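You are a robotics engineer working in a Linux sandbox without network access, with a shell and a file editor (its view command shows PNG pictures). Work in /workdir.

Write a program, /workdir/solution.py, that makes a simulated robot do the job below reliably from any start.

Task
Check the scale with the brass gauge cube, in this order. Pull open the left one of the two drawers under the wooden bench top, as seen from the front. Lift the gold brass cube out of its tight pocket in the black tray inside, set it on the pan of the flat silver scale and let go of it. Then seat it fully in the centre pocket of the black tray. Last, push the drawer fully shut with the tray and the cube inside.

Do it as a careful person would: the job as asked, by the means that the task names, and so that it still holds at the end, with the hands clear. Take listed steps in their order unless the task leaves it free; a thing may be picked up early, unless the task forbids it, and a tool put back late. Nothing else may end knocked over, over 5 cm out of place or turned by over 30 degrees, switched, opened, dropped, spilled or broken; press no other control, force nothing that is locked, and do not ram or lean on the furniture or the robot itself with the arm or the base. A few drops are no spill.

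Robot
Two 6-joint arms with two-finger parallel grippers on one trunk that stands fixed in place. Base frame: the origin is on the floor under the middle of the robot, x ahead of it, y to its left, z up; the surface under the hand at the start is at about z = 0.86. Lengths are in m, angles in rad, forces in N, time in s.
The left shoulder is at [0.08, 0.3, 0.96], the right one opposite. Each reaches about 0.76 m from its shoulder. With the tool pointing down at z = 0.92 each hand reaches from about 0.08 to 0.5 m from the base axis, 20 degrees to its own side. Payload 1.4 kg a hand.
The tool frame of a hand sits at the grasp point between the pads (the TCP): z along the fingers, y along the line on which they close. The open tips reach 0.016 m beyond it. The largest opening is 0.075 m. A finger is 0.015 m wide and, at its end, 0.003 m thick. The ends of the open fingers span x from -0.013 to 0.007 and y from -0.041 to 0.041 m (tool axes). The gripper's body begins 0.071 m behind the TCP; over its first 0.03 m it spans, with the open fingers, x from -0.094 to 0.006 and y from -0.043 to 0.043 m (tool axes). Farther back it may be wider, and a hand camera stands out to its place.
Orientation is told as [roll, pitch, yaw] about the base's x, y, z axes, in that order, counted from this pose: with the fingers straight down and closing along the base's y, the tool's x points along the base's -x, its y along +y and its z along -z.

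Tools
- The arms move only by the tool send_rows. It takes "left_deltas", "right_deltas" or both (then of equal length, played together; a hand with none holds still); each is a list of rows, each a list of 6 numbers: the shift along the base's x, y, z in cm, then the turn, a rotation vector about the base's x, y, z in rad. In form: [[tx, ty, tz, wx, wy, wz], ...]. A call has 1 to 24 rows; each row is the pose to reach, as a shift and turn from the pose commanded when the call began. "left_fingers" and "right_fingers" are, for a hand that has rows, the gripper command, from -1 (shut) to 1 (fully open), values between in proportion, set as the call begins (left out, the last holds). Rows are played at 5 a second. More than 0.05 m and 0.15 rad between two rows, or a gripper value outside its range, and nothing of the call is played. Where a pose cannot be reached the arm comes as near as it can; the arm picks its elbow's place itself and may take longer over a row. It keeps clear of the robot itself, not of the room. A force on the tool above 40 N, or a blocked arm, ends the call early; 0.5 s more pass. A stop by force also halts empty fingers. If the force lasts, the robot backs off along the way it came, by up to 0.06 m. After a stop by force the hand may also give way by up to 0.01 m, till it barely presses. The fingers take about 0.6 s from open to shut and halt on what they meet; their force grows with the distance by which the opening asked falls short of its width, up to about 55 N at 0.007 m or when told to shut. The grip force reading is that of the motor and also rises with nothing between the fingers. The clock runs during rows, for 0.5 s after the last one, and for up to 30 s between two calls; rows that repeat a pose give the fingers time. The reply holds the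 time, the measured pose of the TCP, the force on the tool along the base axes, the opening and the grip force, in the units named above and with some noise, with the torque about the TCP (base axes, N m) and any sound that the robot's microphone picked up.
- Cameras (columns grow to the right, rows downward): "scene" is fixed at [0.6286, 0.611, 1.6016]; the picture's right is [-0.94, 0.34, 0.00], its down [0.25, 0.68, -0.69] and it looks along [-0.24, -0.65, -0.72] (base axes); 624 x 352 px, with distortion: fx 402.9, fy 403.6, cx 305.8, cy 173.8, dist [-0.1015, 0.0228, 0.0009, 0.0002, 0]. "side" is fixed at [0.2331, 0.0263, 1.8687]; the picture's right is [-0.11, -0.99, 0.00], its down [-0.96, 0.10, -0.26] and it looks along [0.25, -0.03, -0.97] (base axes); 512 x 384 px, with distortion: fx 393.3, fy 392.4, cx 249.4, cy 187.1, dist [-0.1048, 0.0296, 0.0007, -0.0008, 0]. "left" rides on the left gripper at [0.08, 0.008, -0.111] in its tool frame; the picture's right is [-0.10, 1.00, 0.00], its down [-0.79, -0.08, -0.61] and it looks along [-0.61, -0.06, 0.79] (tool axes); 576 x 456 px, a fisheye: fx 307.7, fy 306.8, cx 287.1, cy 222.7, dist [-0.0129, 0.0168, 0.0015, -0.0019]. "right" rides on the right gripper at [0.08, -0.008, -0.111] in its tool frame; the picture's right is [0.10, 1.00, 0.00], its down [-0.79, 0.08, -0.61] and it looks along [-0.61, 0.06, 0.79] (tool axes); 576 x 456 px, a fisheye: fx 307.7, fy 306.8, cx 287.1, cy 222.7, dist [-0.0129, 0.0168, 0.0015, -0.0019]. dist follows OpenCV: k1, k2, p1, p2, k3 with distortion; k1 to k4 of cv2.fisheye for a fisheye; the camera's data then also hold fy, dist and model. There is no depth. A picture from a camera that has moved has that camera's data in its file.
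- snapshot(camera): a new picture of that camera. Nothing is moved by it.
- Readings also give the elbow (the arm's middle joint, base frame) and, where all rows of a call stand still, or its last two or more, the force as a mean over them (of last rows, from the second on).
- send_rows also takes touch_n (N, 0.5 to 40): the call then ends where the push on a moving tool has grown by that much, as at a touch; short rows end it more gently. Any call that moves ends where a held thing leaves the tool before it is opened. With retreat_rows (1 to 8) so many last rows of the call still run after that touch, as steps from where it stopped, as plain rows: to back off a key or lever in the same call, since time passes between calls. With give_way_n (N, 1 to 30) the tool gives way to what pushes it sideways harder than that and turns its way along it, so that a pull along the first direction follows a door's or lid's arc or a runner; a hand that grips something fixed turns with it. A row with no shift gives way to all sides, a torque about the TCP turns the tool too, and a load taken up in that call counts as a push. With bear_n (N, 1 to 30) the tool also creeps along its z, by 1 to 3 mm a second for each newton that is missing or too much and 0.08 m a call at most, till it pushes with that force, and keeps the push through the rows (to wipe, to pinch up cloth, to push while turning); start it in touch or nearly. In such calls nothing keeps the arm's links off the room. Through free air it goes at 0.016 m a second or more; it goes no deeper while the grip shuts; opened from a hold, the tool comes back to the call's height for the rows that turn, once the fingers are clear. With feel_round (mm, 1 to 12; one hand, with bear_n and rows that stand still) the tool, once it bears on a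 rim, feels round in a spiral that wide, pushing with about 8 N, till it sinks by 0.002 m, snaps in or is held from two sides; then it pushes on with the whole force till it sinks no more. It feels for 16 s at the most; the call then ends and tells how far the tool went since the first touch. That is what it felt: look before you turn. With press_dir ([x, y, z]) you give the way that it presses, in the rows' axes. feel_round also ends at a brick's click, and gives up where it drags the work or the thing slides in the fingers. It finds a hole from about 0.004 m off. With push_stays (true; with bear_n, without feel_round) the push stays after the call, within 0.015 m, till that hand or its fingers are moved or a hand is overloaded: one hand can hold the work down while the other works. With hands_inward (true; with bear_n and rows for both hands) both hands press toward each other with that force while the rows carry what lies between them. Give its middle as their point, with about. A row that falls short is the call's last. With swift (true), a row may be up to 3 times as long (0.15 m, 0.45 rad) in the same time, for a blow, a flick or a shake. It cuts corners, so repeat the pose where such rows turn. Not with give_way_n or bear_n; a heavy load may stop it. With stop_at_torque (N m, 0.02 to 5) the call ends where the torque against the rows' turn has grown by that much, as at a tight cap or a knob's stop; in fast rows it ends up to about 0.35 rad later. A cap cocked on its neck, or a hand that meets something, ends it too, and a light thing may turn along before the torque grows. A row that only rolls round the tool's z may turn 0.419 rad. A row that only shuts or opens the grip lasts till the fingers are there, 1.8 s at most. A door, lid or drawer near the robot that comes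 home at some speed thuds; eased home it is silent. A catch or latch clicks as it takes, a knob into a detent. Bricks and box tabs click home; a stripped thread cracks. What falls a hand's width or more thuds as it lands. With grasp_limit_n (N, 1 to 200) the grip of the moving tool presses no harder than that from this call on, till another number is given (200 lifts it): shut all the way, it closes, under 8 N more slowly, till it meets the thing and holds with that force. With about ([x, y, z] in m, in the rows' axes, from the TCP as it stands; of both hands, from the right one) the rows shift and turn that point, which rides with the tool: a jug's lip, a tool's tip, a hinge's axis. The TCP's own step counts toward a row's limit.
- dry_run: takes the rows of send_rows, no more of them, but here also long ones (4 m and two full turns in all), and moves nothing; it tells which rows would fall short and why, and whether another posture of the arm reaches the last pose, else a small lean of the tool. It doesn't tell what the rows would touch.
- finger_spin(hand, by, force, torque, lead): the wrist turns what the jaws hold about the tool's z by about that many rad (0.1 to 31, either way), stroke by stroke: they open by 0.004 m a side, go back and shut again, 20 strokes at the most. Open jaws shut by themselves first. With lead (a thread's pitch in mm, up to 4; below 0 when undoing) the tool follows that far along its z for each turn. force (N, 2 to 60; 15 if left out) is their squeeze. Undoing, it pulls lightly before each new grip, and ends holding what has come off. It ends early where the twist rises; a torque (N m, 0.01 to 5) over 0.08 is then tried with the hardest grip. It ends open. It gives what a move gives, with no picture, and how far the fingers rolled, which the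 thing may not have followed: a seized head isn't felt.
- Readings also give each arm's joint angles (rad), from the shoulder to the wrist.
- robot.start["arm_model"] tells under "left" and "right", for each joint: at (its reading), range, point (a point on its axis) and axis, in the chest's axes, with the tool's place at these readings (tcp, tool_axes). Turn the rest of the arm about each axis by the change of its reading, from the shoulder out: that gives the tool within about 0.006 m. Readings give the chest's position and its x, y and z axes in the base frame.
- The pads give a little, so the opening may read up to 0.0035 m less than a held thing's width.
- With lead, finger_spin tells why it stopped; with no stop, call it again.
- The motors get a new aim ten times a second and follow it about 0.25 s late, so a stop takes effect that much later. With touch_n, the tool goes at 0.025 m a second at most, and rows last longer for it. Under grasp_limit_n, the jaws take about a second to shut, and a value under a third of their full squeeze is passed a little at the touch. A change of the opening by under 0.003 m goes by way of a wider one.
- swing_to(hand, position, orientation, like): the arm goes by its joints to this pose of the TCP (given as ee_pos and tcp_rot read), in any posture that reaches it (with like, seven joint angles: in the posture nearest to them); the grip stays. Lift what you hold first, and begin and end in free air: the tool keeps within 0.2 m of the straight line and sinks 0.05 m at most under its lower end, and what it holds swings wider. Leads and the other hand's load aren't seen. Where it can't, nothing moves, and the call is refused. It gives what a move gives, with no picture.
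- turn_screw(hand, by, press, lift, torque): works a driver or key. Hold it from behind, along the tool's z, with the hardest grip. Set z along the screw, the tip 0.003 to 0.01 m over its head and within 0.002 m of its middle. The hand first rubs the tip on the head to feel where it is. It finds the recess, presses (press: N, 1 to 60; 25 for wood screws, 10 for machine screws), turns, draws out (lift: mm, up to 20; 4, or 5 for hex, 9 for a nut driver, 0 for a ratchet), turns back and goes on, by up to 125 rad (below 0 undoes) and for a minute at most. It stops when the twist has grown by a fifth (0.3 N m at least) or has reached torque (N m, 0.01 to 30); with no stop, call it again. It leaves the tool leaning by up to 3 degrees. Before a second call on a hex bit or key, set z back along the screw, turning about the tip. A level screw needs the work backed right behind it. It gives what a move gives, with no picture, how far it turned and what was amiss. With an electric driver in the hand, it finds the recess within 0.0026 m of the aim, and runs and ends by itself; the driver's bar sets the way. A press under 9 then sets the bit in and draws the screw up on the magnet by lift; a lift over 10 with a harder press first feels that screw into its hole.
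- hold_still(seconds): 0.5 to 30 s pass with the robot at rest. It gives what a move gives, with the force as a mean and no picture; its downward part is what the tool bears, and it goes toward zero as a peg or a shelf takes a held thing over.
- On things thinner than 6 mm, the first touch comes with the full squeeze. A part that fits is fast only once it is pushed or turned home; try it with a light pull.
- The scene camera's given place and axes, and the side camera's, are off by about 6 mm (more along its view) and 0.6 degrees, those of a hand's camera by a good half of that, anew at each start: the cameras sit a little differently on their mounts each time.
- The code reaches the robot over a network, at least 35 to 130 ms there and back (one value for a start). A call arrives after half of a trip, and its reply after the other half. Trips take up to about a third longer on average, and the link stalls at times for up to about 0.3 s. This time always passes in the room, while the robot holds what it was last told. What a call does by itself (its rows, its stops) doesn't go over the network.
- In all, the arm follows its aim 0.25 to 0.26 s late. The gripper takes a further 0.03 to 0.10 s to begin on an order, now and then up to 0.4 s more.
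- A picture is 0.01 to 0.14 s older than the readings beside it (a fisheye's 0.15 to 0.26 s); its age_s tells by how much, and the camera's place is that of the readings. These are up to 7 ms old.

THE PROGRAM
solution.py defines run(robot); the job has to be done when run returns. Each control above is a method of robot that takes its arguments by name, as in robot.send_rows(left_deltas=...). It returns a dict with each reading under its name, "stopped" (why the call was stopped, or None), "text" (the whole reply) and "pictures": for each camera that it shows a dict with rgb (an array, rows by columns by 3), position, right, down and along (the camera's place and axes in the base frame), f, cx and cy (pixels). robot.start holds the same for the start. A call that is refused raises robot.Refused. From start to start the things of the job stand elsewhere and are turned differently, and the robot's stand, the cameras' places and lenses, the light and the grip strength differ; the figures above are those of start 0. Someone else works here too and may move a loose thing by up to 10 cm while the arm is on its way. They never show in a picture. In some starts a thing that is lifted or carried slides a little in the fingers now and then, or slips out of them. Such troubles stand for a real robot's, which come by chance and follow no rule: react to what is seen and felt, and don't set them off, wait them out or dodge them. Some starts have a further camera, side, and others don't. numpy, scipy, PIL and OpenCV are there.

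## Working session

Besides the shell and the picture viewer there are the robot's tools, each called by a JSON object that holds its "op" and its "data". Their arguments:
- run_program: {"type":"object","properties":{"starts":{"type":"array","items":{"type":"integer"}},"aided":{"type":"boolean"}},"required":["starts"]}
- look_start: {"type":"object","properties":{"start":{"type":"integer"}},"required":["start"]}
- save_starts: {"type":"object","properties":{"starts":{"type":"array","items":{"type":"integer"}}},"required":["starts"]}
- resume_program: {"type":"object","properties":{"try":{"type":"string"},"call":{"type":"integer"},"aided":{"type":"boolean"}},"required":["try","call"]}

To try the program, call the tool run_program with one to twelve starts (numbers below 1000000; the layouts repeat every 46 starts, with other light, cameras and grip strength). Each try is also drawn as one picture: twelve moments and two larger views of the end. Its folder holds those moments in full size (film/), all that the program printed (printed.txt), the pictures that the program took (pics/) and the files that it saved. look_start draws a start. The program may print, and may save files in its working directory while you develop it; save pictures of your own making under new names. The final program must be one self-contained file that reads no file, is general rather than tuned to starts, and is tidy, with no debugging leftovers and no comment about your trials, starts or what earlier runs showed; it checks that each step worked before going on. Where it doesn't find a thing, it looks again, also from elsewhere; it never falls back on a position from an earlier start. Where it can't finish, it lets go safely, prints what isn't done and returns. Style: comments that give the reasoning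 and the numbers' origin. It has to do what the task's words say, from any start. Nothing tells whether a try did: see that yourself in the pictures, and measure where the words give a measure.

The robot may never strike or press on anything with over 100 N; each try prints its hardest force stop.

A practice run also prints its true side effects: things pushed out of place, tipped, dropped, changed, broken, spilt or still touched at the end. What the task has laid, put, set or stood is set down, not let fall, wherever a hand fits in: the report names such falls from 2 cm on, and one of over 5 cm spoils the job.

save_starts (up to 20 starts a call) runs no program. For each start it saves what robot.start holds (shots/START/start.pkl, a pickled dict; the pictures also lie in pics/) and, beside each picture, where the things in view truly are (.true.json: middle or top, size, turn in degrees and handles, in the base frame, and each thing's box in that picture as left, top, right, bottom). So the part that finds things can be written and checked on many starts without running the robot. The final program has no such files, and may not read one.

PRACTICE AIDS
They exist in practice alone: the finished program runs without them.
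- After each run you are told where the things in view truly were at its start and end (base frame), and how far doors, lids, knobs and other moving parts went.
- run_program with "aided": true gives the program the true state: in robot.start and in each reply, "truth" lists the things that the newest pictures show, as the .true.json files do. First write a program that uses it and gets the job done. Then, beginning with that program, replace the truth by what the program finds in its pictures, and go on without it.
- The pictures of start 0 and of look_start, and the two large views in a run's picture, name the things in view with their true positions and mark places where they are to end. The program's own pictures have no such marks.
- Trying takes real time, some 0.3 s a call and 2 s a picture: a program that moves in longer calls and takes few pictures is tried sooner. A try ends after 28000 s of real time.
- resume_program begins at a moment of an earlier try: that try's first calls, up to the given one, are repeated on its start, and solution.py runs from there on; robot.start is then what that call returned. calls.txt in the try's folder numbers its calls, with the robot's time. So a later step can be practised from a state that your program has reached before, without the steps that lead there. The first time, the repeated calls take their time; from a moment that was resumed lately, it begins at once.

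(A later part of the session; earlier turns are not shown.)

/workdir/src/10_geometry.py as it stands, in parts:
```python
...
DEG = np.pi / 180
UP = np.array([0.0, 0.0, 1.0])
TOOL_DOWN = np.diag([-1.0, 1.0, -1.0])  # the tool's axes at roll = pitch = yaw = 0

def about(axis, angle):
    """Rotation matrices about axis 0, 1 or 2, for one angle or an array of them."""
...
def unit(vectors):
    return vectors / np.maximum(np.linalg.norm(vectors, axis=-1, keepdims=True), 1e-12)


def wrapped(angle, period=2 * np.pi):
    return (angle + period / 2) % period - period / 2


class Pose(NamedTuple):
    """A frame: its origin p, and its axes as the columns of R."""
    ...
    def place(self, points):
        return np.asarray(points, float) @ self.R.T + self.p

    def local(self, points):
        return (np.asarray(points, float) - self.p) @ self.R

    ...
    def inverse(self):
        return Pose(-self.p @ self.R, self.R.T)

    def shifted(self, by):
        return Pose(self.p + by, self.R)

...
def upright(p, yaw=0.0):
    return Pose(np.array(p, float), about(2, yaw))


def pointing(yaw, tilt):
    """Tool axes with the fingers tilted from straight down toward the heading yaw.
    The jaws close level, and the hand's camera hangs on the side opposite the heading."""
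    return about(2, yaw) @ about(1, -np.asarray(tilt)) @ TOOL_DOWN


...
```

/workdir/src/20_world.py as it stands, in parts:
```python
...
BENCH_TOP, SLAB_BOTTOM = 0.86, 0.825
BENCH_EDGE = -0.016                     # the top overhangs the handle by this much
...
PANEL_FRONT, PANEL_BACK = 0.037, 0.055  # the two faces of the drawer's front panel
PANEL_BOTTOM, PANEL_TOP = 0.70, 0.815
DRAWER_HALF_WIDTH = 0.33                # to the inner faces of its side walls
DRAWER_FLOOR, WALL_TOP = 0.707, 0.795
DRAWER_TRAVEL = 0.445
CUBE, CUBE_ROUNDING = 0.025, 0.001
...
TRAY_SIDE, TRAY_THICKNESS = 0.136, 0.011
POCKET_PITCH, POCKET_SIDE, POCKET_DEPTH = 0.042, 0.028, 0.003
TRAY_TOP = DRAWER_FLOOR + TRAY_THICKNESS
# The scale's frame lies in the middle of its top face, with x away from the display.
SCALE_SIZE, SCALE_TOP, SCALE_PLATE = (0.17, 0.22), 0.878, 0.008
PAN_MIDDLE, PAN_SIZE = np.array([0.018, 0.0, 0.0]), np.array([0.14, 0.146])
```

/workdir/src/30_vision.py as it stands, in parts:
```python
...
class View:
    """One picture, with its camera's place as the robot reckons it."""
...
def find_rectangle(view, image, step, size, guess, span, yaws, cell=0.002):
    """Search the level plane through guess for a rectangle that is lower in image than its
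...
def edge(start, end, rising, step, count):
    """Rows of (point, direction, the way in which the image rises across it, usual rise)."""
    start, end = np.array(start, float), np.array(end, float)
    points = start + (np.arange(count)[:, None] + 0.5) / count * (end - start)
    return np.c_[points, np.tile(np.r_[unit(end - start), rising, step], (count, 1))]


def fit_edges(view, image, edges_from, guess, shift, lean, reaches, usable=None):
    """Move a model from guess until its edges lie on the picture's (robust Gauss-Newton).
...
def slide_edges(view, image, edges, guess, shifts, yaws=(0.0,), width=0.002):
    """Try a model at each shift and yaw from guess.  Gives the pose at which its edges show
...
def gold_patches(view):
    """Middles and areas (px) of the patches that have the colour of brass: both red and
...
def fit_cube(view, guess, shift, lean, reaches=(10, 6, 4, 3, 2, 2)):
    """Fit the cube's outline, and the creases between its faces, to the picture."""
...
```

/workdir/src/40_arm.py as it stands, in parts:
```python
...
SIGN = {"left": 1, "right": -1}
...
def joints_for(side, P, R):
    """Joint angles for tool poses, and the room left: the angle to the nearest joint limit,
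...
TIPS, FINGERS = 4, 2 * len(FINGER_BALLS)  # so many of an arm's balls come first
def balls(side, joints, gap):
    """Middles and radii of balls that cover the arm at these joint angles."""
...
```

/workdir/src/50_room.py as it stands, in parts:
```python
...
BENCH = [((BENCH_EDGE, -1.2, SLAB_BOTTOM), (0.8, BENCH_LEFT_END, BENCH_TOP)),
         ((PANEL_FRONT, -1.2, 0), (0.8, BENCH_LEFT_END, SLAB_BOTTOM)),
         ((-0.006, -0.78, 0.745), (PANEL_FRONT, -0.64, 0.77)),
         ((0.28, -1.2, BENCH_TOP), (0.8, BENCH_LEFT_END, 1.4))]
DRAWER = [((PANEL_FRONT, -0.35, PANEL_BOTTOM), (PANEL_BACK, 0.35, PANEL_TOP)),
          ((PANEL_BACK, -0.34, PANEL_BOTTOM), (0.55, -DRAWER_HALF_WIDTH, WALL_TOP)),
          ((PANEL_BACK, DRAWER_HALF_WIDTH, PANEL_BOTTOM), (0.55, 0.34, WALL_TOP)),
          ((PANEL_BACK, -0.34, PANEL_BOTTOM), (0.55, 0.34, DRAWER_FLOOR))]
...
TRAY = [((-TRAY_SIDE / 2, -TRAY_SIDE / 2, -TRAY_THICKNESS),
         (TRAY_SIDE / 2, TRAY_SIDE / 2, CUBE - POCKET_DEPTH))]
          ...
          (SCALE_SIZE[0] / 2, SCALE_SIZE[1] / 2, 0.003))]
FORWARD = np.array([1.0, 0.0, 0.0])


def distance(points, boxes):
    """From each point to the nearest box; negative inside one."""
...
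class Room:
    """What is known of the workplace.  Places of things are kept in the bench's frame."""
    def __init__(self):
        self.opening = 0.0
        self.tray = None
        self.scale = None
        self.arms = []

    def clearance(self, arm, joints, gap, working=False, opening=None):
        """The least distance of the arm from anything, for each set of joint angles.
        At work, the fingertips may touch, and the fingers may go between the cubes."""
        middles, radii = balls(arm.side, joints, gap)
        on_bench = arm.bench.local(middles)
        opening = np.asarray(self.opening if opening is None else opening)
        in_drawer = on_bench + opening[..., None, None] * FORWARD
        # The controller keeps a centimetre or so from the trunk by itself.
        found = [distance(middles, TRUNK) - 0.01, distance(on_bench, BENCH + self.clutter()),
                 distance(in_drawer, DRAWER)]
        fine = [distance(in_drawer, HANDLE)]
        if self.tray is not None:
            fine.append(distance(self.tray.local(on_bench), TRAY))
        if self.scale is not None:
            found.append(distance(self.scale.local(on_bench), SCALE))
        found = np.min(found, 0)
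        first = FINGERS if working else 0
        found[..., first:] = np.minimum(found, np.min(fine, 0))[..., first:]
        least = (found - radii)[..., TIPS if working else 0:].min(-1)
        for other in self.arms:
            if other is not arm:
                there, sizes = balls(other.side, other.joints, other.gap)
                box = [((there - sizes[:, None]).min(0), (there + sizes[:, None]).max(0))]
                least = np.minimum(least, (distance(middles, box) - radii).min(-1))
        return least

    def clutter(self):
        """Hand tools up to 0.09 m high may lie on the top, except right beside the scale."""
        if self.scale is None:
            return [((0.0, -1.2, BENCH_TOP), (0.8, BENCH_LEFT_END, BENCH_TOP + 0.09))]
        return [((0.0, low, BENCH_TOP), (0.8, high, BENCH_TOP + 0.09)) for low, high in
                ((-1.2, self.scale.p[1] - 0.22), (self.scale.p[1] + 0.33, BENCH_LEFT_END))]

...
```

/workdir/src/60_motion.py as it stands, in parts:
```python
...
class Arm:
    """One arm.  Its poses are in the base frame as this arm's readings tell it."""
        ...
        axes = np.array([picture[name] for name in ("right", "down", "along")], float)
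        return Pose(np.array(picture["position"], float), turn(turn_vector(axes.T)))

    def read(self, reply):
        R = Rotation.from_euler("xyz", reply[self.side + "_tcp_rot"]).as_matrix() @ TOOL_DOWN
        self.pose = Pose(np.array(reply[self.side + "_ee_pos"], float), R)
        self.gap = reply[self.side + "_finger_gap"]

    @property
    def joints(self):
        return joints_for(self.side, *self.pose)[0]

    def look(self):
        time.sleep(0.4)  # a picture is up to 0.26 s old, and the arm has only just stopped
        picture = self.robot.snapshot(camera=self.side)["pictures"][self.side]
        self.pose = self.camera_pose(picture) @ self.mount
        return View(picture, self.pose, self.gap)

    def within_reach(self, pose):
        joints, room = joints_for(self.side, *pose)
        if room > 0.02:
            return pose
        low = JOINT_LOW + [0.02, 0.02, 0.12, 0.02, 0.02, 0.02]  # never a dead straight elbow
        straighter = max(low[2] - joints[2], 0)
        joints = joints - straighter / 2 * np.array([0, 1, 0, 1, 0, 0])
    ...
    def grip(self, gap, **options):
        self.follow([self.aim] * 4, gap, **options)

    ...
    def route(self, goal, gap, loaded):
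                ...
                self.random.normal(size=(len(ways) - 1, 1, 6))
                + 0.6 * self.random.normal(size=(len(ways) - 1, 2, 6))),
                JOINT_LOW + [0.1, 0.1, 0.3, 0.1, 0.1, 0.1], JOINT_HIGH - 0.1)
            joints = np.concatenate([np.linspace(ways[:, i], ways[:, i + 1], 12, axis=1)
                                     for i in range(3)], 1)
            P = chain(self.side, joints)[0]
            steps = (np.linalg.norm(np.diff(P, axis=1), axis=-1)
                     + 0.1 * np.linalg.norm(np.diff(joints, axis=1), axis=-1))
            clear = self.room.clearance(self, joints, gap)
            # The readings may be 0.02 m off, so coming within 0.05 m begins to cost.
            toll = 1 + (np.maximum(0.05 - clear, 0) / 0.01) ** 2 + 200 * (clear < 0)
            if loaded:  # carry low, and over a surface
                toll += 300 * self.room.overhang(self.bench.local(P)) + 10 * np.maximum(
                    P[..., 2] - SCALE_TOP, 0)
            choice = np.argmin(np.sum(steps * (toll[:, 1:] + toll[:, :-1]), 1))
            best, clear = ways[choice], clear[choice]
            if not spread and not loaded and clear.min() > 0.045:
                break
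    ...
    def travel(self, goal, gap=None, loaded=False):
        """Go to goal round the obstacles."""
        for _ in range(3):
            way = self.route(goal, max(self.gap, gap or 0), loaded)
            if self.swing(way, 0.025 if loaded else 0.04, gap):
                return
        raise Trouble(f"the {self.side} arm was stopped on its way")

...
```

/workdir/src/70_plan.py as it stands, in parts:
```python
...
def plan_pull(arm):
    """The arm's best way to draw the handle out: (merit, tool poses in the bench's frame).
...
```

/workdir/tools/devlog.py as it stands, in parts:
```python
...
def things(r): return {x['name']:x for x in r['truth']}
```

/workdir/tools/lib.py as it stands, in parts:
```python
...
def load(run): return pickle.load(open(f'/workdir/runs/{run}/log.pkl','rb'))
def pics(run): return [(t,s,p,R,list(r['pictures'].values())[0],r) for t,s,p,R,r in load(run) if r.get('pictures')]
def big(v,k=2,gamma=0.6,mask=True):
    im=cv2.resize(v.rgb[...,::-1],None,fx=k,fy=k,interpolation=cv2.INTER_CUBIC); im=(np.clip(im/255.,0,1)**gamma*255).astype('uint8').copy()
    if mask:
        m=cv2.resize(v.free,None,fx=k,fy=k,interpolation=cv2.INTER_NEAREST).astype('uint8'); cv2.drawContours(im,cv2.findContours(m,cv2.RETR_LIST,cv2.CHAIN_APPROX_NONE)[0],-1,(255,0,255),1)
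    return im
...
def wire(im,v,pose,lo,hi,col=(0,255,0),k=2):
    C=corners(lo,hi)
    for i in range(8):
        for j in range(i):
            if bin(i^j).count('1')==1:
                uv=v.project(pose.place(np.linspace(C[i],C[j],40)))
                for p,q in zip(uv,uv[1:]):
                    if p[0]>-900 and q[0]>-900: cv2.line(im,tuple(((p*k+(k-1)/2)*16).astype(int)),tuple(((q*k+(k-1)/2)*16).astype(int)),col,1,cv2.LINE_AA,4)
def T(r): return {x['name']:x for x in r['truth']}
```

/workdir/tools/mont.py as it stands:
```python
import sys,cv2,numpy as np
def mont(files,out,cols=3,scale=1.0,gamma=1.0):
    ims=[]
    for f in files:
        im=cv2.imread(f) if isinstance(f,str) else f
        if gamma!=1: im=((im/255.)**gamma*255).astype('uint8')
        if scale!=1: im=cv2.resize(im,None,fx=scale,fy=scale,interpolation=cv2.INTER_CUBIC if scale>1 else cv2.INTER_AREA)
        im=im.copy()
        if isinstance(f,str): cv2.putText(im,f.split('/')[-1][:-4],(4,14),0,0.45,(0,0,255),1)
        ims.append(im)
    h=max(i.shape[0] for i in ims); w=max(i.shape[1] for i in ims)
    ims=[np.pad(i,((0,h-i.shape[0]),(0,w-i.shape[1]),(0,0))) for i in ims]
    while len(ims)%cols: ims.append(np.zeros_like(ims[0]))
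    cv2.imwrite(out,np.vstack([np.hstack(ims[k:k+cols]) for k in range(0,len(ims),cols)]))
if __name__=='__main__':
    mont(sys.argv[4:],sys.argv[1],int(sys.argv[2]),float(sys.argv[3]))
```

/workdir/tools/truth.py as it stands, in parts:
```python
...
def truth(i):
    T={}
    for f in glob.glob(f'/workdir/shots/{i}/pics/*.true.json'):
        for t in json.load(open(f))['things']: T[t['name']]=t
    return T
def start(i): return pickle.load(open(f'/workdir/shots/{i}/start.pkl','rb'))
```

```bash
cd /workdir && cat src/exp2.py tools/devlog.py tools/lib.py tools/truth.py; cat /tmp/a.py
```

```text
def run(robot):
    robot=Spy(robot); room=Room(); arms=[Arm(robot,s,room) for s in SIGN]
    d=things(robot.start)['left inspection bench drawer']
    H=np.array(d['handles'][0]); u=-np.array(d['axis']); yaw=np.arctan2(u[1],u[0]); bench=upright(H*[1,1,0],yaw)
    LOG.append(('start','',0,None,robot.start))
    try:
        for a in arms:
            a.bench=bench; sg=SIGN[a.side]
            if a.pose.p[2]<0.98: a.line(Pose(a.pose.p+[-0.05,0,0.13],pointing(0,15*DEG)),0.04)
            g=Pose(np.array([0.31,0.3*sg,1.08]),pointing(-20*sg*DEG,45*DEG))
            a.swing([a.joints,joints_for(a.side,*g)[0]],0.04)
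        for a in arms: a.look()
        room.scale=upright([0.124,-0.184,SCALE_TOP])
        for a in arms: a.park()
        (m,way),a=max([(plan_pull(a),a) for a in arms],key=lambda x:x[0][0]); note('pull',a.side,m,len(way))
        g=bench@way[0]
        a.travel(g.shifted(-0.1*g.R[:,2]),gap=HANDLE_GAP); a.look()
        a.settle(g.shifted(-0.045*g.R[:,2]+0.005*UP),0.004); a.look()
        a.settle(g.shifted(0.005*UP),0.004); a.look()
        a.grip(0,grasp_limit_n=20); a.grip(0); p0=a.pose.p; off=a.pose.p-g.p
        a.follow([(bench@w).shifted(off) for w in way[:2]+way[2:-2:2]+way[-2:]+way[-1:]])
        a.grip(0.035); room.opening=float((p0-a.pose.p)@bench.R[:,0]); note('opening',room.opening)
        a.line(a.aim.shifted(-0.05*a.aim.R[:,2]))
        target=np.array([(PANEL_BACK-room.opening)/2+0.02,-0.08,DRAWER_FLOOR])
        a.park()
        (g,c),a=min([(vantage(a,target,0.38,10*DEG),a) for a in arms],key=lambda x:x[0][1]); note('vantage',a.side,c)
        a.travel(g,gap=FULL_GAP); a.look()
        T=things(LOG[-1][-1]); now=T['left inspection bench drawer']['now']; c=bench.local(T['black sample tray middle centre pocket']['top'])
        print('handle',H[:2],round(yaw/DEG),'opening',round(room.opening,3),now,'tray',(c[:2]+[now,0]).round(3))
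        a.park()
        (g,c),a=min([(vantage(a,room.scale.p,0.33,35*DEG),a) for a in arms],key=lambda x:x[0][1]); note('vantage',a.side,c)
        a.travel(g,gap=FULL_GAP); a.look()
    finally: save()

# ---- development only ----
import pickle
LOG=[]; TXT=[]
def note(*a): TXT.append(' '.join(str(x) for x in a))
np.set_printoptions(precision=4,suppress=True,linewidth=250)
class Spy:
    def __init__(s,robot): s.r=robot; s.start=robot.start; s.Refused=robot.Refused; s.n=0; s.last=robot.start
    def __getattr__(s,name):
        f=getattr(s.r,name)
        def g(**kw):
            import inspect
            r=f(**kw); s.n+=1
            st=[x.function for x in inspect.stack(0)[1:7] if x.function not in('g','run','<module>','_run_code','_run_module_code','run_path','follow')]
            tag='<'.join(st[:4])
            if name=='snapshot':
                LOG.append((tag,kw['camera'],s.n,s.last,r)); note(f'#{s.n} snap {kw["camera"]} {tag}')
            elif name!='dry_run':
                s.last=r; sd='left' if 'left_deltas' in kw or kw.get('hand')=='left' else 'right'
                extra=[l for l in r['text'].split('\n') if not l.startswith(('left_','right_','chest','time_s','truth'))]
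                rows=kw.get(sd+'_deltas',[[0]*6]); LOG.append((tag,sd,s.n,kw,r))
                note(f'#{s.n} t={r["time_s"]} {sd[0]} {tag} n={len(rows)} d={np.round(np.array(rows[-1][:3])*10,1)} p={r[sd+"_ee_pos"]} F={r[sd+"_ft_force"]} gap={r[sd+"_finger_gap"]}/{r[sd+"_grip_force"]}',r['stopped'] or '',extra or '')
            return r
        return g
def save():
    pickle.dump(LOG,open('log.pkl','wb')); open('log.txt','w').write('\n'.join(TXT)+'\n')
def things(r): return {x['name']:x for x in r['truth']}
import sys,glob,pickle; sys.path.insert(0,'/workdir/tools')
exec(''.join(open(f).read() for f in sorted(glob.glob('/workdir/src/[0-9][0-9]_*.py'))))
from mont import mont
np.set_printoptions(precision=4,suppress=True,linewidth=200)
def load(run): return pickle.load(open(f'/workdir/runs/{run}/log.pkl','rb'))
def pics(run): return [(t,s,p,R,list(r['pictures'].values())[0],r) for t,s,p,R,r in load(run) if r.get('pictures')]
def big(v,k=2,gamma=0.6,mask=True):
    im=cv2.resize(v.rgb[...,::-1],None,fx=k,fy=k,interpolation=cv2.INTER_CUBIC); im=(np.clip(im/255.,0,1)**gamma*255).astype('uint8').copy()
    if mask:
        m=cv2.resize(v.free,None,fx=k,fy=k,interpolation=cv2.INTER_NEAREST).astype('uint8'); cv2.drawContours(im,cv2.findContours(m,cv2.RETR_LIST,cv2.CHAIN_APPROX_NONE)[0],-1,(255,0,255),1)
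    return im
def dots(im,v,P,col=(0,255,0),k=2,r=1):
    for p in v.project(P).reshape(-1,2):
        if p[0]>-900: cv2.circle(im,tuple(((p*k+(k-1)/2)*16).astype(int)),int(r*16),col,-1,cv2.LINE_AA,4)
def wire(im,v,pose,lo,hi,col=(0,255,0),k=2):
    C=corners(lo,hi)
    for i in range(8):
        for j in range(i):
            if bin(i^j).count('1')==1:
                uv=v.project(pose.place(np.linspace(C[i],C[j],40)))
                for p,q in zip(uv,uv[1:]):
                    if p[0]>-900 and q[0]>-900: cv2.line(im,tuple(((p*k+(k-1)/2)*16).astype(int)),tuple(((q*k+(k-1)/2)*16).astype(int)),col,1,cv2.LINE_AA,4)
def T(r): return {x['name']:x for x in r['truth']}
import json,glob,pickle,numpy as np
def truth(i):
    T={}
    for f in glob.glob(f'/workdir/shots/{i}/pics/*.true.json'):
        for t in json.load(open(f))['things']: T[t['name']]=t
    return T
def start(i): return pickle.load(open(f'/workdir/shots/{i}/start.pkl','rb'))
exec(open('/workdir/tools/lib.py').read())
def views():
    for s in (2,3,4,5,10,11):
        for t,sd,p,R,c,r in pics(f'009_start{s}'):
            if t.startswith('scale'): yield (s,t),View(c,Pose(p,R),r['gap']),T(r)
    for s in (11,15,28):
        L=[x for x in load(f'010_start{s}') if x[0].startswith('look')]; t,sd,n,last,r=L[-1]
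        tool=Pose(np.array(last[sd+'_ee_pos']),Rotation.from_euler('xyz',last[sd+'_tcp_rot']).as_matrix()@TOOL_DOWN)
        yield (s,'ov'),View(r['pictures'][sd],tool,last[sd+'_finger_gap']),T(r)
ims=[]
for name,v,tr_ in views():
        tr=tr_['parts scale']; true=upright(np.array(tr['centre'])+[0,0,0.009],(tr['yaw']+90)*DEG)
        g,sc=find_rectangle(v,v.warmth,0.12,SCALE_SIZE,true.shifted([0.03,-0.04,-0.003]),0.15,np.arange(-40,46,10)*DEG,0.003)
        f,su=fit_edges(v,v.warmth,scale_outline,g,0.015,4*DEG,(16,12,8,5,3,2,2))
        print(name,round(sc,2),round(su,2),(true.local(f.p)*1000).round(1),(turn_vector(true.R.T@f.R)/DEG).round(1))
        im=big(v,gamma=1); dots(im,v,g.place(scale_outline(g.local(v.eye))[:,:3]),(0,0,255)); dots(im,v,f.place(scale_outline(f.local(v.eye))[:,:3])); wire(im,v,f,(-.052,-.073,0),(.088,.073,0),(255,0,0))
        ims.append(im[20:420,270:900])
mont(ims,'/tmp/m.png',3,1)
```

```bash
cd /workdir && sed -i 's/SCALE_SIZE, SCALE_TOP, SCALE_PLATE = (0.17, 0.22), 0.878, 0.008/SCALE_SIZE, SCALE_TOP, SCALE_PLATE = (0.22, 0.17), 0.878, 0.004/; s/np.array(\[0.14, 0.146\])/np.array([0.146, 0.14])/' src/20_world.py && sed -i 's/(-.052,-.073,0),(.088,.073,0)/(-.055,-.07,0),(.091,.07,0)/' /tmp/a.py && cp /tmp/a.py tools/t_scale.py && python3 tools/t_scale.py
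```

```text
(2, 'scale') 0.52 0.98 [15.7  8.4  1.1] [ 0.9 -1.1  0.8]
(3, 'scale') 0.62 1.0 [ 3.3  2.4 -0.6] [ 3.   0.6 -1.1]
(4, 'scale') 0.66 0.97 [13.3  1.1 -2.2] [-1.5 -1.6  1.3]
(5, 'scale') 0.64 0.97 [ 1.8  3.7 -6.2] [0.2 0.8 1.5]
(10, 'scale') 0.46 0.97 [11.4  7.8 17.7] [ 3.  -2.5  0. ]
(11, 'scale') 0.68 0.93 [ 7.9  1.1 -2.7] [-1.  -0.2 -0.7]
(11, 'ov') 0.54 0.98 [  4.2 -10.3  -3.2] [-4.   2.4 -0.1]
(15, 'ov') 0.76 0.96 [ 4.3 10.6 -0.9] [ 1.5  1.3 -0.5]
(28, 'ov') 0.8 1.0 [ 8.5 -3.3 -4.7] [-3.4  0.6  0.3]
```

View /tmp/m.png

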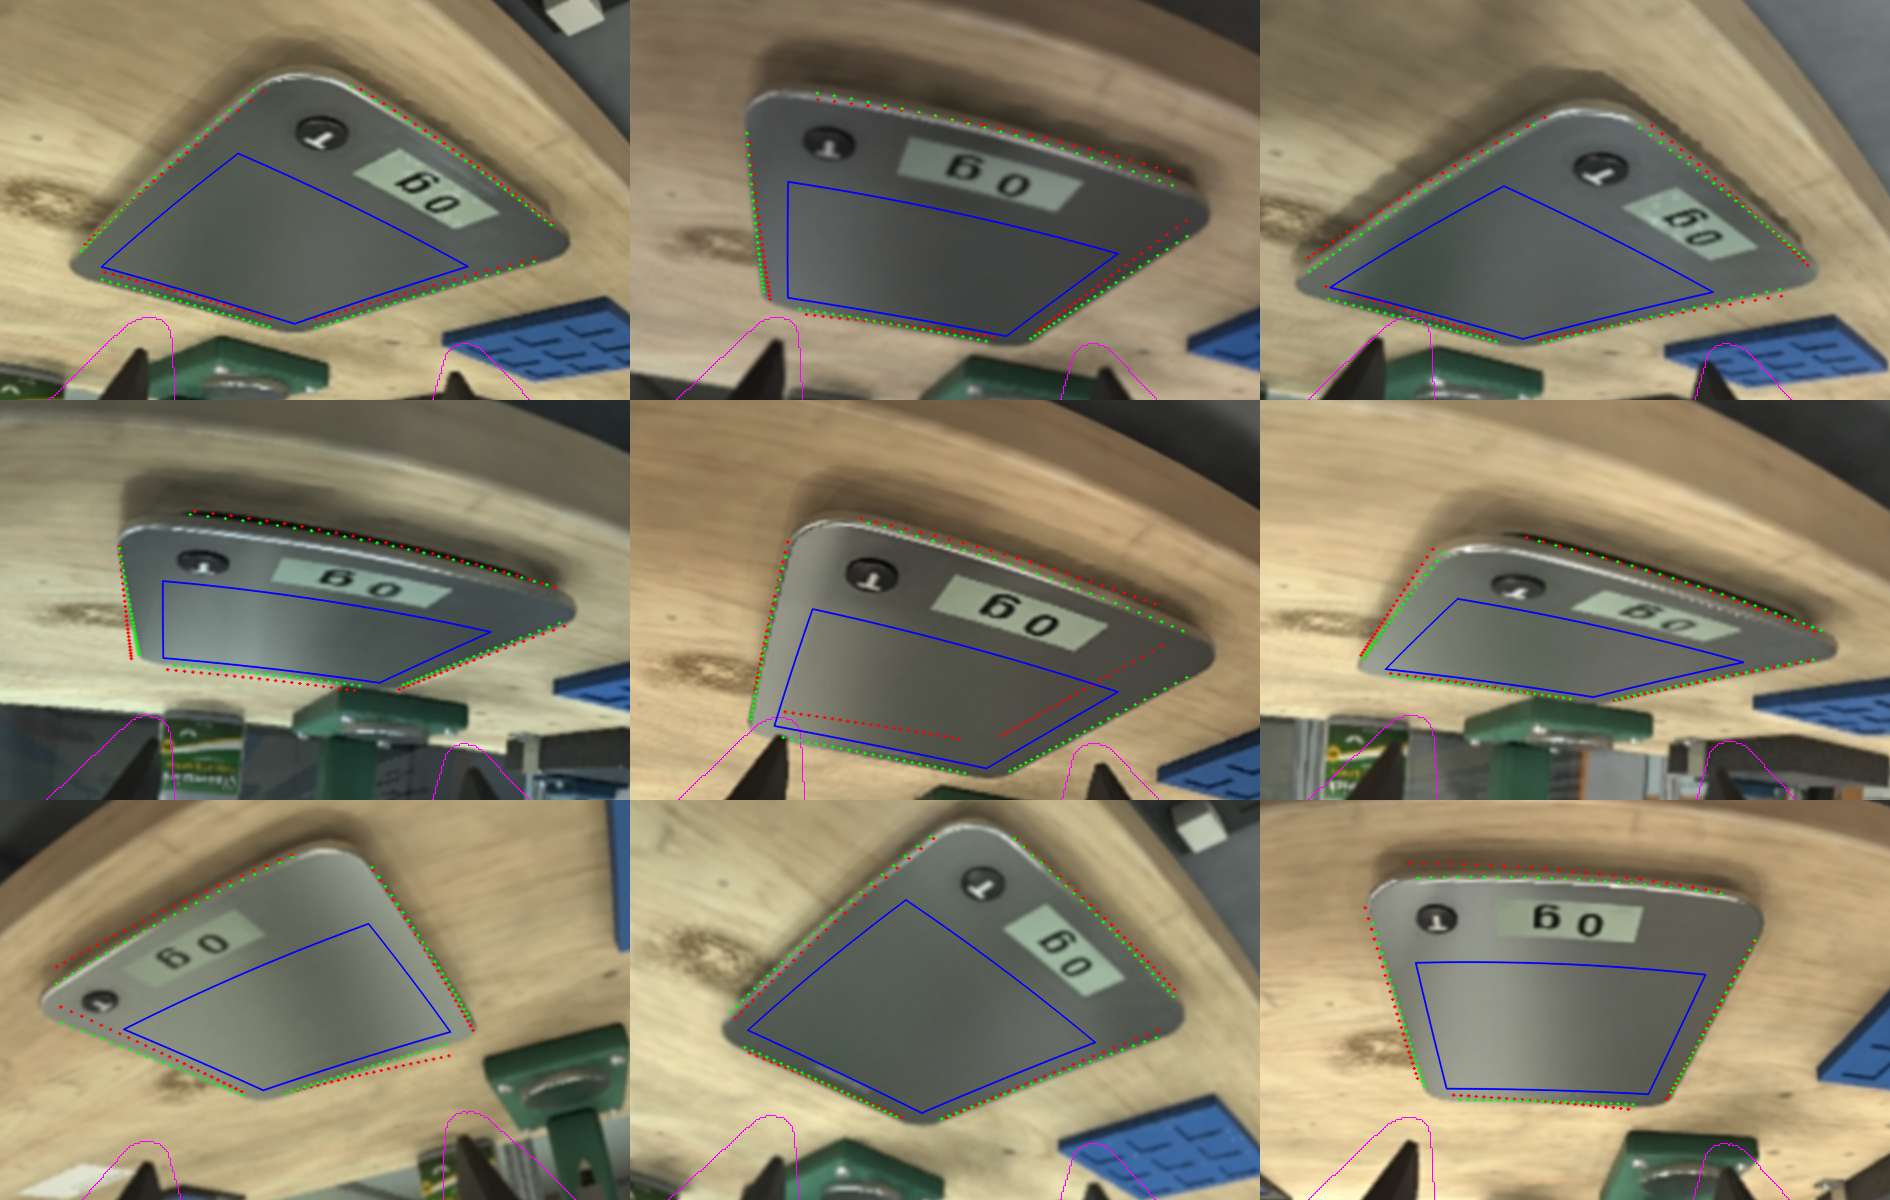

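```bash
cd /workdir && python3 - <<'E'
import re
s=open('src/50_room.py').read()
old=s[s.index("        least = (found - radii)"):s.index("    def clutter")]
s=s.replace(old,'''        return (found - radii)[..., TIPS if working else 0:].min(-1)

''')
s=s.replace('''        self.scale = None
        self.arms = []
''','''        self.scale = None
        self.cube = None
        self.arms = []

    def slide_to(self, opening):
        """Note a new opening of the drawer; what lies in it goes along."""
        by, self.opening = (self.opening - opening) * FORWARD, opening
        if self.tray is not None:
            self.tray = self.tray.shifted(by)
        if self.cube is not None and self.cube.p[2] < BENCH_TOP:
            self.cube = self.cube.shifted(by)
''')
open('src/50_room.py','w').write(s)
s=open('src/60_motion.py').read()
s=s.replace('''            clear = self.room.clearance(self, joints, gap)
''','''            middles, radii = balls(self.side, joints, gap)
            clear = np.minimum(self.room.clearance(self, joints, gap),
                               (distance(middles, [self.other.bounds()]) - radii).min(-1))
''')
s=s.replace('''    def look(self):''','''    @property
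    def other(self):
        return next(arm for arm in self.room.arms if arm is not self)

    def bounds(self):
        middles, radii = balls(self.side, self.joints, self.gap)
        return (middles - radii[:, None]).min(0), (middles + radii[:, None]).max(0)

    def look(self):''')
s=s.replace('''        """Go to goal round the obstacles."""
        for _ in range(3):''','''        """Go to goal round the obstacles."""
        for _ in range(3):''')
open('src/60_motion.py','w').write(s)
E
cat > src/72_transfer.py <<'E'


# Carrying the cube.  The arms reach the pan only with the fingers tilted, often further
# than there is room for in the drawer.  A cube set down somewhat aslant rocks flat when
# let go; where that is not enough, it rests on the drawer's floor for a new grip.

TILTS = np.arange(-8, 69, 4) * DEG
WORK_GAP = 0.046                        # 0.01 m to spare on either side of the cube
HOLD = np.array([-0.003, 0.0, 0.006])   # the middle of the pads' ends, in the tool's frame
TIP_RISE = 0.0065                       # of the fingertips over the cube's foot
OUT_OF_THE_QUESTION = 1000


def gripping(middle, heading, tilt):
    """Tool places and axes for a grip on a standing cube."""
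    R = pointing(heading, tilt)
    below = np.asarray(0.01 * (np.cos(tilt) + abs(np.sin(tilt))))  # lowest tip, from HOLD
    return middle - R @ HOLD + UP * (below[..., None] + TIP_RISE - CUBE / 2), R


def backing(R):
    """The way to back off from work: halfway between upward and along the fingers."""
    return unit(UP - R[..., 2])


def strain(arm, P, R, gap, opening=None):
    """What it costs to work at tool poses (bench frame) near obstacles or joint limits."""
    joints, room = joints_for(arm.side, arm.bench.place(P), arm.bench.R @ R)
    clear, usable = np.zeros(room.shape), room > 0
    if opening is not None:
        opening = np.broadcast_to(opening, room.shape)[usable]
    if usable.any():
        clear[usable] = arm.room.clearance(arm, joints[usable], gap, True, opening)
    return ((np.maximum(0.03 - clear, 0) / 0.01) ** 2 + (np.maximum(0.3 - room, 0) / 0.1) ** 2
            + OUT_OF_THE_QUESTION * (clear < 0.004))


class Sites:
    """Poses (bench frame) at which the cube may stand, with the cost of each, and the
    effort of a grip there by [arm, site, face, tilt]."""

    def __init__(self, room, cubes, costs=0.0, exact=False):
        self.cubes, self.exact = cubes, exact
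        self.costs = costs + np.zeros(len(cubes))
        self.headings = np.array([cube.yaw for cube in cubes])[:, None] + np.arange(4) * np.pi / 2
        P, R = gripping(np.array([cube.p for cube in cubes])[:, None, None],
                        self.headings[..., None], TILTS)
        self.effort = np.array([np.max([strain(arm, P + back * backing(R), R, WORK_GAP)
                                        for back in (0, 0.035, 0.07)], 0) for arm in room.arms])
        # The more the fingers tilt, the flatter the camera looks and the worse it judges range.
        self.effort += (np.maximum(TILTS, 0) / ((20 if exact else 60) * DEG)) ** 2

    def setting(self, arm, held):
        """The cost, by [site, face, tilt], of setting down a cube gripped at tilt held."""
        aslant = abs(TILTS - held)
        return (self.effort[arm] + self.costs[:, None, None] + (aslant / (12 * DEG)) ** 2
                + OUT_OF_THE_QUESTION * (aslant > (2.01 if self.exact else 29) * DEG))

    def taking(self, onward):
        """The cost, by [arm, site, face, tilt], of taking the cube on to one of onward."""
        later = [[min(sites.setting(arm, held).min() for sites in onward) for held in TILTS]
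                 for arm in range(2)]
        return self.effort + np.array(later)[:, None, None]

    def leading_to(self, onward):
        self.costs = self.costs + self.taking(onward).min((0, 2, 3))
        return self


def pocket(tray, row=0, column=0):
    """The pose of a cube seated in one of the tray's pockets."""
    return tray @ upright([row * POCKET_PITCH, column * POCKET_PITCH, CUBE / 2 - POCKET_DEPTH])


def resting_sites(room, random):
    """Spots on the drawer's floor, clear of its walls and of the tray."""
    spots = random.uniform([PANEL_BACK - room.opening + 0.06, -DRAWER_HALF_WIDTH + 0.06, 0],
                           [BENCH_EDGE - 0.05, DRAWER_HALF_WIDTH - 0.06, 0], (150, 3))
    spots += UP * (DRAWER_FLOOR + CUBE / 2)
    apart = distance(room.tray.local(spots), TRAY)
    chosen = np.argsort(abs(apart - 0.09) + random.uniform(0, 0.2, len(spots)) + (apart < 0.05))[:60]
    return Sites(room, [upright(spots[i], random.uniform(0, np.pi / 2)) for i in chosen],
                 2.5 + 3 * apart[chosen] + OUT_OF_THE_QUESTION * (apart[chosen] < 0.05))


def destinations(room, weighed):
    """Where the cube may go next, each site priced with all that has to follow it."""
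    random = np.random.default_rng(0)
    rests = resting_sites(room, random)
    onward = [Sites(room, [pocket(room.tray)], exact=True)]
    onward.append(copy.copy(rests).leading_to(onward))
    if weighed:
        return onward
    # The cube's middle stays 0.028 m inside the pan's edge, and nearer its middle is better.
    spots = np.array(list(itertools.product((-0.045, -0.02, 0), (-0.04, -0.02, 0, 0.02, 0.04),
                                            np.arange(0, 90, 15) * DEG)))
    pan = Sites(room, [room.scale @ upright(PAN_MIDDLE + [x, y, CUBE / 2], yaw)
                       for x, y, yaw in spots], (spots[:, 0] ** 2 + spots[:, 1] ** 2) / 0.04 ** 2)
    onward = [pan.leading_to(onward)]
    return onward + [rests.leading_to(onward)]


def cheapest(costs):
    return np.unravel_index(np.argmin(costs), costs.shape)
E
sed -i '1i import copy' src/10_geometry.py
cat > tools/t_plan.py <<'E'
exec(open('/workdir/tools/lib.py').read())
from truth import truth,start
TR={0:(0.289,-0.151),1:(0.168,-0.119),2:(0.30,-0.15),3:(0.168,-0.039),4:(0.169,-0.073),5:(0.223,-0.15),7:(0.294,-0.15),10:(0.168,-0.02),11:(0.28,-0.15),15:(0.361,-0.151),20:(0.313,-0.15),28:(0.168,-0.251)}
class Fake: pass
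def world(s):
    r=Fake(); r.start=start(s); room=Room(); arms=[Arm(r,x,room) for x in SIGN]
    d=truth(s)['left inspection bench drawer']; H=np.array(d['handles'][0]); u=-np.array(d['axis']); bench=upright(H*[1,1,0],np.arctan2(u[1],u[0]))
    for a in arms: a.bench=bench
    room.scale=upright([0.124,-0.184,SCALE_TOP]); room.tray=upright([*TR[s],TRAY_TOP]); room.cube=pocket(room.tray,-1,-1)
    return room
def story(room):
    out=[]; cube=room.cube; tot=None
    for weighed in (False,True):
        D=destinations(room,weighed)
        for leg in range(3):
            here=Sites(room,[cube]); c=here.taking(D); a,_,f,t=cheapest(c); tot=tot or c.min()
            k=int(np.argmin([x.setting(a,TILTS[t]).min() for x in D])); i,f2,t2=cheapest(D[k].setting(a,TILTS[t]))
            out.append(f"{'LR'[a]} h{wrapped(here.headings[0,f])/DEG:.0f} t{TILTS[t]/DEG:.0f}({here.effort[a,0,f,t]:.1f})>{'rest' if k else 'pocket' if weighed else 'pan'} h{wrapped(D[k].headings[i,f2])/DEG:.0f} t{TILTS[t2]/DEG:.0f}({D[k].effort[a,i,f2,t2]:.1f})")
            cube=D[k].cubes[i]
            if k==0: break
    return tot,' | '.join(out)
if __name__=='__main__':
  for s in TR:
    room=world(s); m,way=max([plan_pull(a) for a in room.arms],key=lambda x:x[0]); o=len(way)*0.01-0.02
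    room.slide_to(o); t0=time.time(); tot,st=story(room); print(s,f'o={o:.2f} {tot:.1f}',st,f'{time.time()-t0:.1f}s')
    cs=[]
    for o in (0.25,0.3,0.35,0.4,0.43):
        room.slide_to(o); cs.append(Sites(room,[room.cube]).taking(destinations(room,False)).min())
    print('     ',np.round(cs,1))
E
python3 tools/t_plan.py
```

```text
0 o=0.41 5.2 R h0 t28(0.2)>pan h60 t36(0.4) | R h60 t36(0.4)>pocket h0 t36(3.2) 0.6s
      [2056.8 2036.2    8.9    5.2    5.2]
1 o=0.41 24.3 L h-90 t20(0.5)>rest h10 t20(0.1) | R h10 t44(0.6)>pan h0 t64(4.1) | R h0 t64(4.1)>rest h68 t44(0.6) | L h68 t16(0.1)>pocket h-90 t16(0.6) 0.8s
      [1057.1   33.6   28.2   25.2   22.4]
2 o=0.41 2.7 R h0 t28(0.2)>pan h30 t28(0.2) | R h30 t24(0.3)>pocket h0 t24(1.4) 0.8s
      [2059.6 2039.2   10.8    2.7    2.7]
3 o=0.37 9.3 R h90 t48(1.0)>pan h15 t52(1.3) | R h15 t52(1.3)>rest h71 t44(0.6) | L h-19 t8(0.0)>pocket h-90 t8(0.2) 0.8s
      [15.8 11.  10.7  8.9  8.6]
4 o=0.41 2.7 R h90 t24(0.4)>pan h30 t24(0.2) | R h30 t24(0.2)>pocket h90 t24(1.4) 0.7s
      [4.1 2.7 2.7 2.7 2.7]
5 o=0.41 23.9 R h0 t0(0.0)>rest h84 t0(0.0) | R h84 t48(2.3)>pan h0 t64(4.1) | R h0 t64(4.1)>rest h84 t48(2.3) | R h84 t0(0.0)>pocket h0 t0(0.0) 0.8s
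      [2071.    32.5   24.8   23.9   23.2]
7 o=0.41 19.7 L h-90 t48(1.3)>pan h0 t64(4.1) | L h0 t64(4.1)>rest h-79 t44(0.6) | L h11 t8(0.0)>pocket h-90 t8(0.3) 0.6s
      [2077.1 2054.2   32.    20.6   19.4]
10 o=0.37 12.1 R h90 t48(1.0)>pan h15 t56(1.7) | R h15 t56(1.7)>rest h-28 t44(0.7) | R h-28 t20(0.2)>pocket h90 t20(1.0) 0.8s
      [19.8 16.4 12.6 10.5 10.5]
11 o=0.37 21.0 L h-90 t48(1.3)>pan h-15 t64(3.9) | L h-15 t64(3.9)>rest h-79 t44(0.6) | L h-79 t24(0.2)>pocket h-90 t24(1.8) 0.8s
      [2072.3 1046.2   24.7   19.4   19.1]
15 o=0.41 17.9 R h0 t44(0.5)>pan h45 t44(0.7) | R h45 t44(0.7)>rest h103 t40(0.4) | L h103 t48(2.3)>pocket h0 t48(9.6) 0.5s
      [2102.9 2076.3 2047.9   24.1   11.7]
20 o=0.41 4.9 R h0 t36(0.4)>pan h45 t36(0.4) | R h45 t36(0.4)>rest h62 t36(0.4) | R h62 t8(0.0)>pocket h90 t8(0.2) 0.6s
      [2063.2 2035.1   15.6    4.9    4.9]
28 o=0.37 8.9 R h-90 t44(0.9)>pan h0 t52(1.3) | R h0 t52(1.3)>rest h-74 t44(0.6) | R h106 t-8(0.0)>pocket h90 t-8(0.0) 0.6s
      [17.1  8.9  9.   8.9  8.9]
```

```bash
cd /workdir && cat > src/35_finding.py <<'E'


# ---------------------------------------------------------------------------
# Finding the things.  Poses go in and come out in the frame of the view's camera data.
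# ---------------------------------------------------------------------------

def find_flat(view, image, step, size, outline, guess, span):
    """Fit a flat thing that lies within span of guess; None if it does not show there."""
    wide = span > 0.05
    yaws = np.arange(-40, 46, 10) if wide else (-5, 0, 5)
    rough, share = find_rectangle(view, image, step, size, guess, span, np.array(yaws) * DEG,
                                  max(size) / 70)
    if share < 0.25:
        return None
    # A hand's camera is up to some centimetres and degrees off its reckoned pose.
    pose, support = fit_edges(view, image, outline, rough, 0.015 if wide else 0.006,
                              (4 if wide else 2) * DEG, (16, 12, 8, 5, 3, 2, 2))
    return pose if support > 0.55 else None


def find_tray(view, guess, span):
    return find_flat(view, view.light, 0.25, (TRAY_SIDE, TRAY_SIDE), tray_outline, guess, span)


def find_scale(view, guess, span):
    return find_flat(view, view.warmth, 0.12, SCALE_SIZE, scale_outline, guess, span)


def find_cube(view, level, span, doubt=0.002):
    """Look for the cube with its middle in the plane of level, within span of its origin.
    Its apparent size tells the range only roughly, so its height is taken as known, to doubt."""
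    best = (None, 0.45)
    for pixel, area in gold_patches(view):
        ray = view.ray(pixel)
        drop = (level.p - view.eye) @ level.R[:, 2]
        reach = drop / (ray @ level.R[:, 2])
        if abs(ray @ level.R[:, 2]) < 0.3:  # too flat a view to range by the plane
            reach = (level.p - view.eye) @ ray
        middle = view.eye + reach * ray
        face = (view.focal[0] * CUBE / reach) ** 2
        if reach < 0 or np.linalg.norm(middle - level.p) > span + CUBE or not 0.15 < area / face < 3:
            continue
        for yaw in np.arange(0, 90, 22.5) * DEG:
            pose, support = fit_cube(view, Pose(middle, level.R @ about(2, yaw)),
                                     (0.01, 0.01, doubt), (1 * DEG, 1 * DEG, 15 * DEG),
                                     np.maximum(np.sqrt(face) * np.array([.3, .2, .12, .08, .05, 0]), 2))
            if support > best[1]:
                best = (pose, support)
    return best[0]


def squared(pose, like):
    """The one of a square thing's four poses that is turned least from like."""
    quarters = np.round((like.inverse() @ pose).yaw / (np.pi / 2))
    return Pose(pose.p, pose.R @ about(2, -quarters * np.pi / 2))


def register_drawer(view, bench, opening):
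    """Line the bench's frame up with the top's edge and the open drawer's walls.
    Gives that frame and the opening; what does not show stays as it was."""
    steps = np.arange(-0.04, 0.041, 0.002)[:, None]
    height = SLAB_BOTTOM if bench.local(view.eye)[0] < BENCH_EDGE else BENCH_TOP
    slab = edge((BENCH_EDGE, -0.4, height), (BENCH_EDGE, 0.4, height), (1, 0, 1), 0.08, 80)
    pose, score = slide_edges(view, view.warmth, slab, bench, steps * FORWARD,
                              np.arange(-4, 4.1, 1) * DEG)
    bench = pose if score > 0.2 else bench
    # The walls' tops are lighter than their inner faces, and so is the floor.
    front, walls = PANEL_BACK - opening + 0.03, []
    for side in (1, -1):
        y = side * DRAWER_HALF_WIDTH
        walls += [edge((front, y, WALL_TOP), (-0.04, y, WALL_TOP), (0, side, 0), 0.1, 30),
                  edge((front, y, DRAWER_FLOOR), (-0.04, y, DRAWER_FLOOR), (0, -side, 0), 0.1, 30)]
    pose, score = slide_edges(view, view.light, np.vstack(walls), bench, steps * [0, 1, 0])
    bench = pose if score > 0.4 else bench
    x = PANEL_BACK - opening
    panel = edge((x, -0.3, PANEL_TOP), (x, 0.3, PANEL_TOP), -FORWARD, 0.1, 60)
    pose, score = slide_edges(view, view.light, panel, bench, steps * FORWARD, width=0.0015)
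    if score > 0.4:
        opening = min(opening - bench.local(pose.p)[0], DRAWER_TRAVEL)
    return bench, opening
E
python3 - <<'E'
s=open('/workdir/src/50_room.py').read()
s=s.replace("FORWARD = np.array([1.0, 0.0, 0.0])\n","")
open('/workdir/src/50_room.py','w').write(s)
s=open('/workdir/src/10_geometry.py').read()
s=s.replace("UP = np.array([0.0, 0.0, 1.0])\n","FORWARD, LEFTWARD, UP = np.eye(3)\n")
open('/workdir/src/10_geometry.py','w').write(s)
E
cat > tools/t_reg.py <<'E'
exec(open('/workdir/tools/lib.py').read())
def views():
    for s in (2,3,4,5,10,11):
        for t,sd,p,R,c,r in pics(f'009_start{s}'):
            if t.startswith('tray0'): yield (s,t),View(c,Pose(p,R),r['gap']),T(r),s
    for s in (11,15,28):
        L=[x for x in load(f'010_start{s}') if x[0].startswith('look')]; t,sd,n,last,r=L[-2]
        tool=Pose(np.array(last[sd+'_ee_pos']),Rotation.from_euler('xyz',last[sd+'_tcp_rot']).as_matrix()@TOOL_DOWN)
        yield (s,'ov'),View(r['pictures'][sd],tool,last[sd+'_finger_gap']),T(r),s
from truth import truth
ims=[]
for name,v,tr,s in views():
    d=truth(s)['left inspection bench drawer']; H=np.array(d['handles'][0]); u=-np.array(d['axis']); bench=upright(H*[1,1,0],np.arctan2(u[1],u[0]))
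    o=tr['left inspection bench drawer']['now']; ttrue=bench.local(tr['black sample tray middle centre pocket']['top'])
    t0=time.time()
    tray=find_tray(v,bench@upright([(PANEL_BACK-o)/2,-0.05,TRAY_TOP]),0.25)
    if tray is None: print(name,'no tray'); continue
    rel=bench.inverse()@tray; lev=tray@upright([*rel.p[:2],TRAY_TOP],rel.yaw).inverse()
    b,o2=register_drawer(v,lev,o+0.015)
    rel=b.inverse()@tray
    cube=find_cube(v,pocket(tray),0.1)
    print(name,'tray err',((rel.p-ttrue)*1000).round(0),round(rel.yaw/DEG,1),'open err',round((o2-o)*1000),'cube',None if cube is None else ((tray.local(cube.p)*1000).round(1),round(wrapped((tray.inverse()@cube).yaw,np.pi/2)/DEG,1)),round(time.time()-t0,2))
    im=big(v,gamma=.7)
    for lo,hi in DRAWER: wire(im,v,b.shifted(-o2*b.R[:,0]),lo,hi)
    wire(im,v,b,*BENCH[0],(0,0,255))
    if cube is not None: wire(im,v,cube,[-CUBE/2]*3,[CUBE/2]*3,(255,0,0))
    ims.append(im)
mont(ims,'/tmp/m.png',3,0.55)
E
python3 tools/t_reg.py
```

```text
(2, 'tray0') tray err [-0. -0.  3.] 0.1 open err 15 cube (array([-41.5, -42.4,   9.8]), np.float64(4.3)) 0.46
(3, 'tray0') tray err [ 1. -2.  3.] 0.2 open err -1 cube (array([-41.6, -42.4,   9.5]), np.float64(-0.2)) 0.5
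(4, 'tray0') tray err [ 0. -4.  3.] 1.1 open err -1 cube (array([-42.1, -42.2,   9.5]), np.float64(-9.3)) 0.54
(5, 'tray0') tray err [-1.  1.  3.] 0.7 open err 15 cube (array([-42.2, -42. ,   9.1]), np.float64(-6.1)) 0.58
(10, 'tray0') tray err [ 1. -2.  3.] 0.1 open err -1 cube (array([-42.3, -42.1,   9.8]), np.float64(2.4)) 0.74
(11, 'tray0') tray err [5. 2. 3.] 0.1 open err 15 cube (array([-42. , -42.6,   8.6]), np.float64(-3.1)) 0.48
(11, 'ov') tray err [ 3. -1.  3.] -0.2 open err 1 cube (array([-42.7, -42.2,   9.1]), np.float64(3.2)) 0.38
(15, 'ov') tray err [-6. -4.  3.] 0.5 open err 15 cube (array([-42.9, -43.6,   9.3]), np.float64(-8.6)) 0.49
(28, 'ov') tray err [0. 2. 3.] -0.9 open err -5 cube (array([-41.2, -42.3,   9.3]), np.float64(9.6)) 0.51
```

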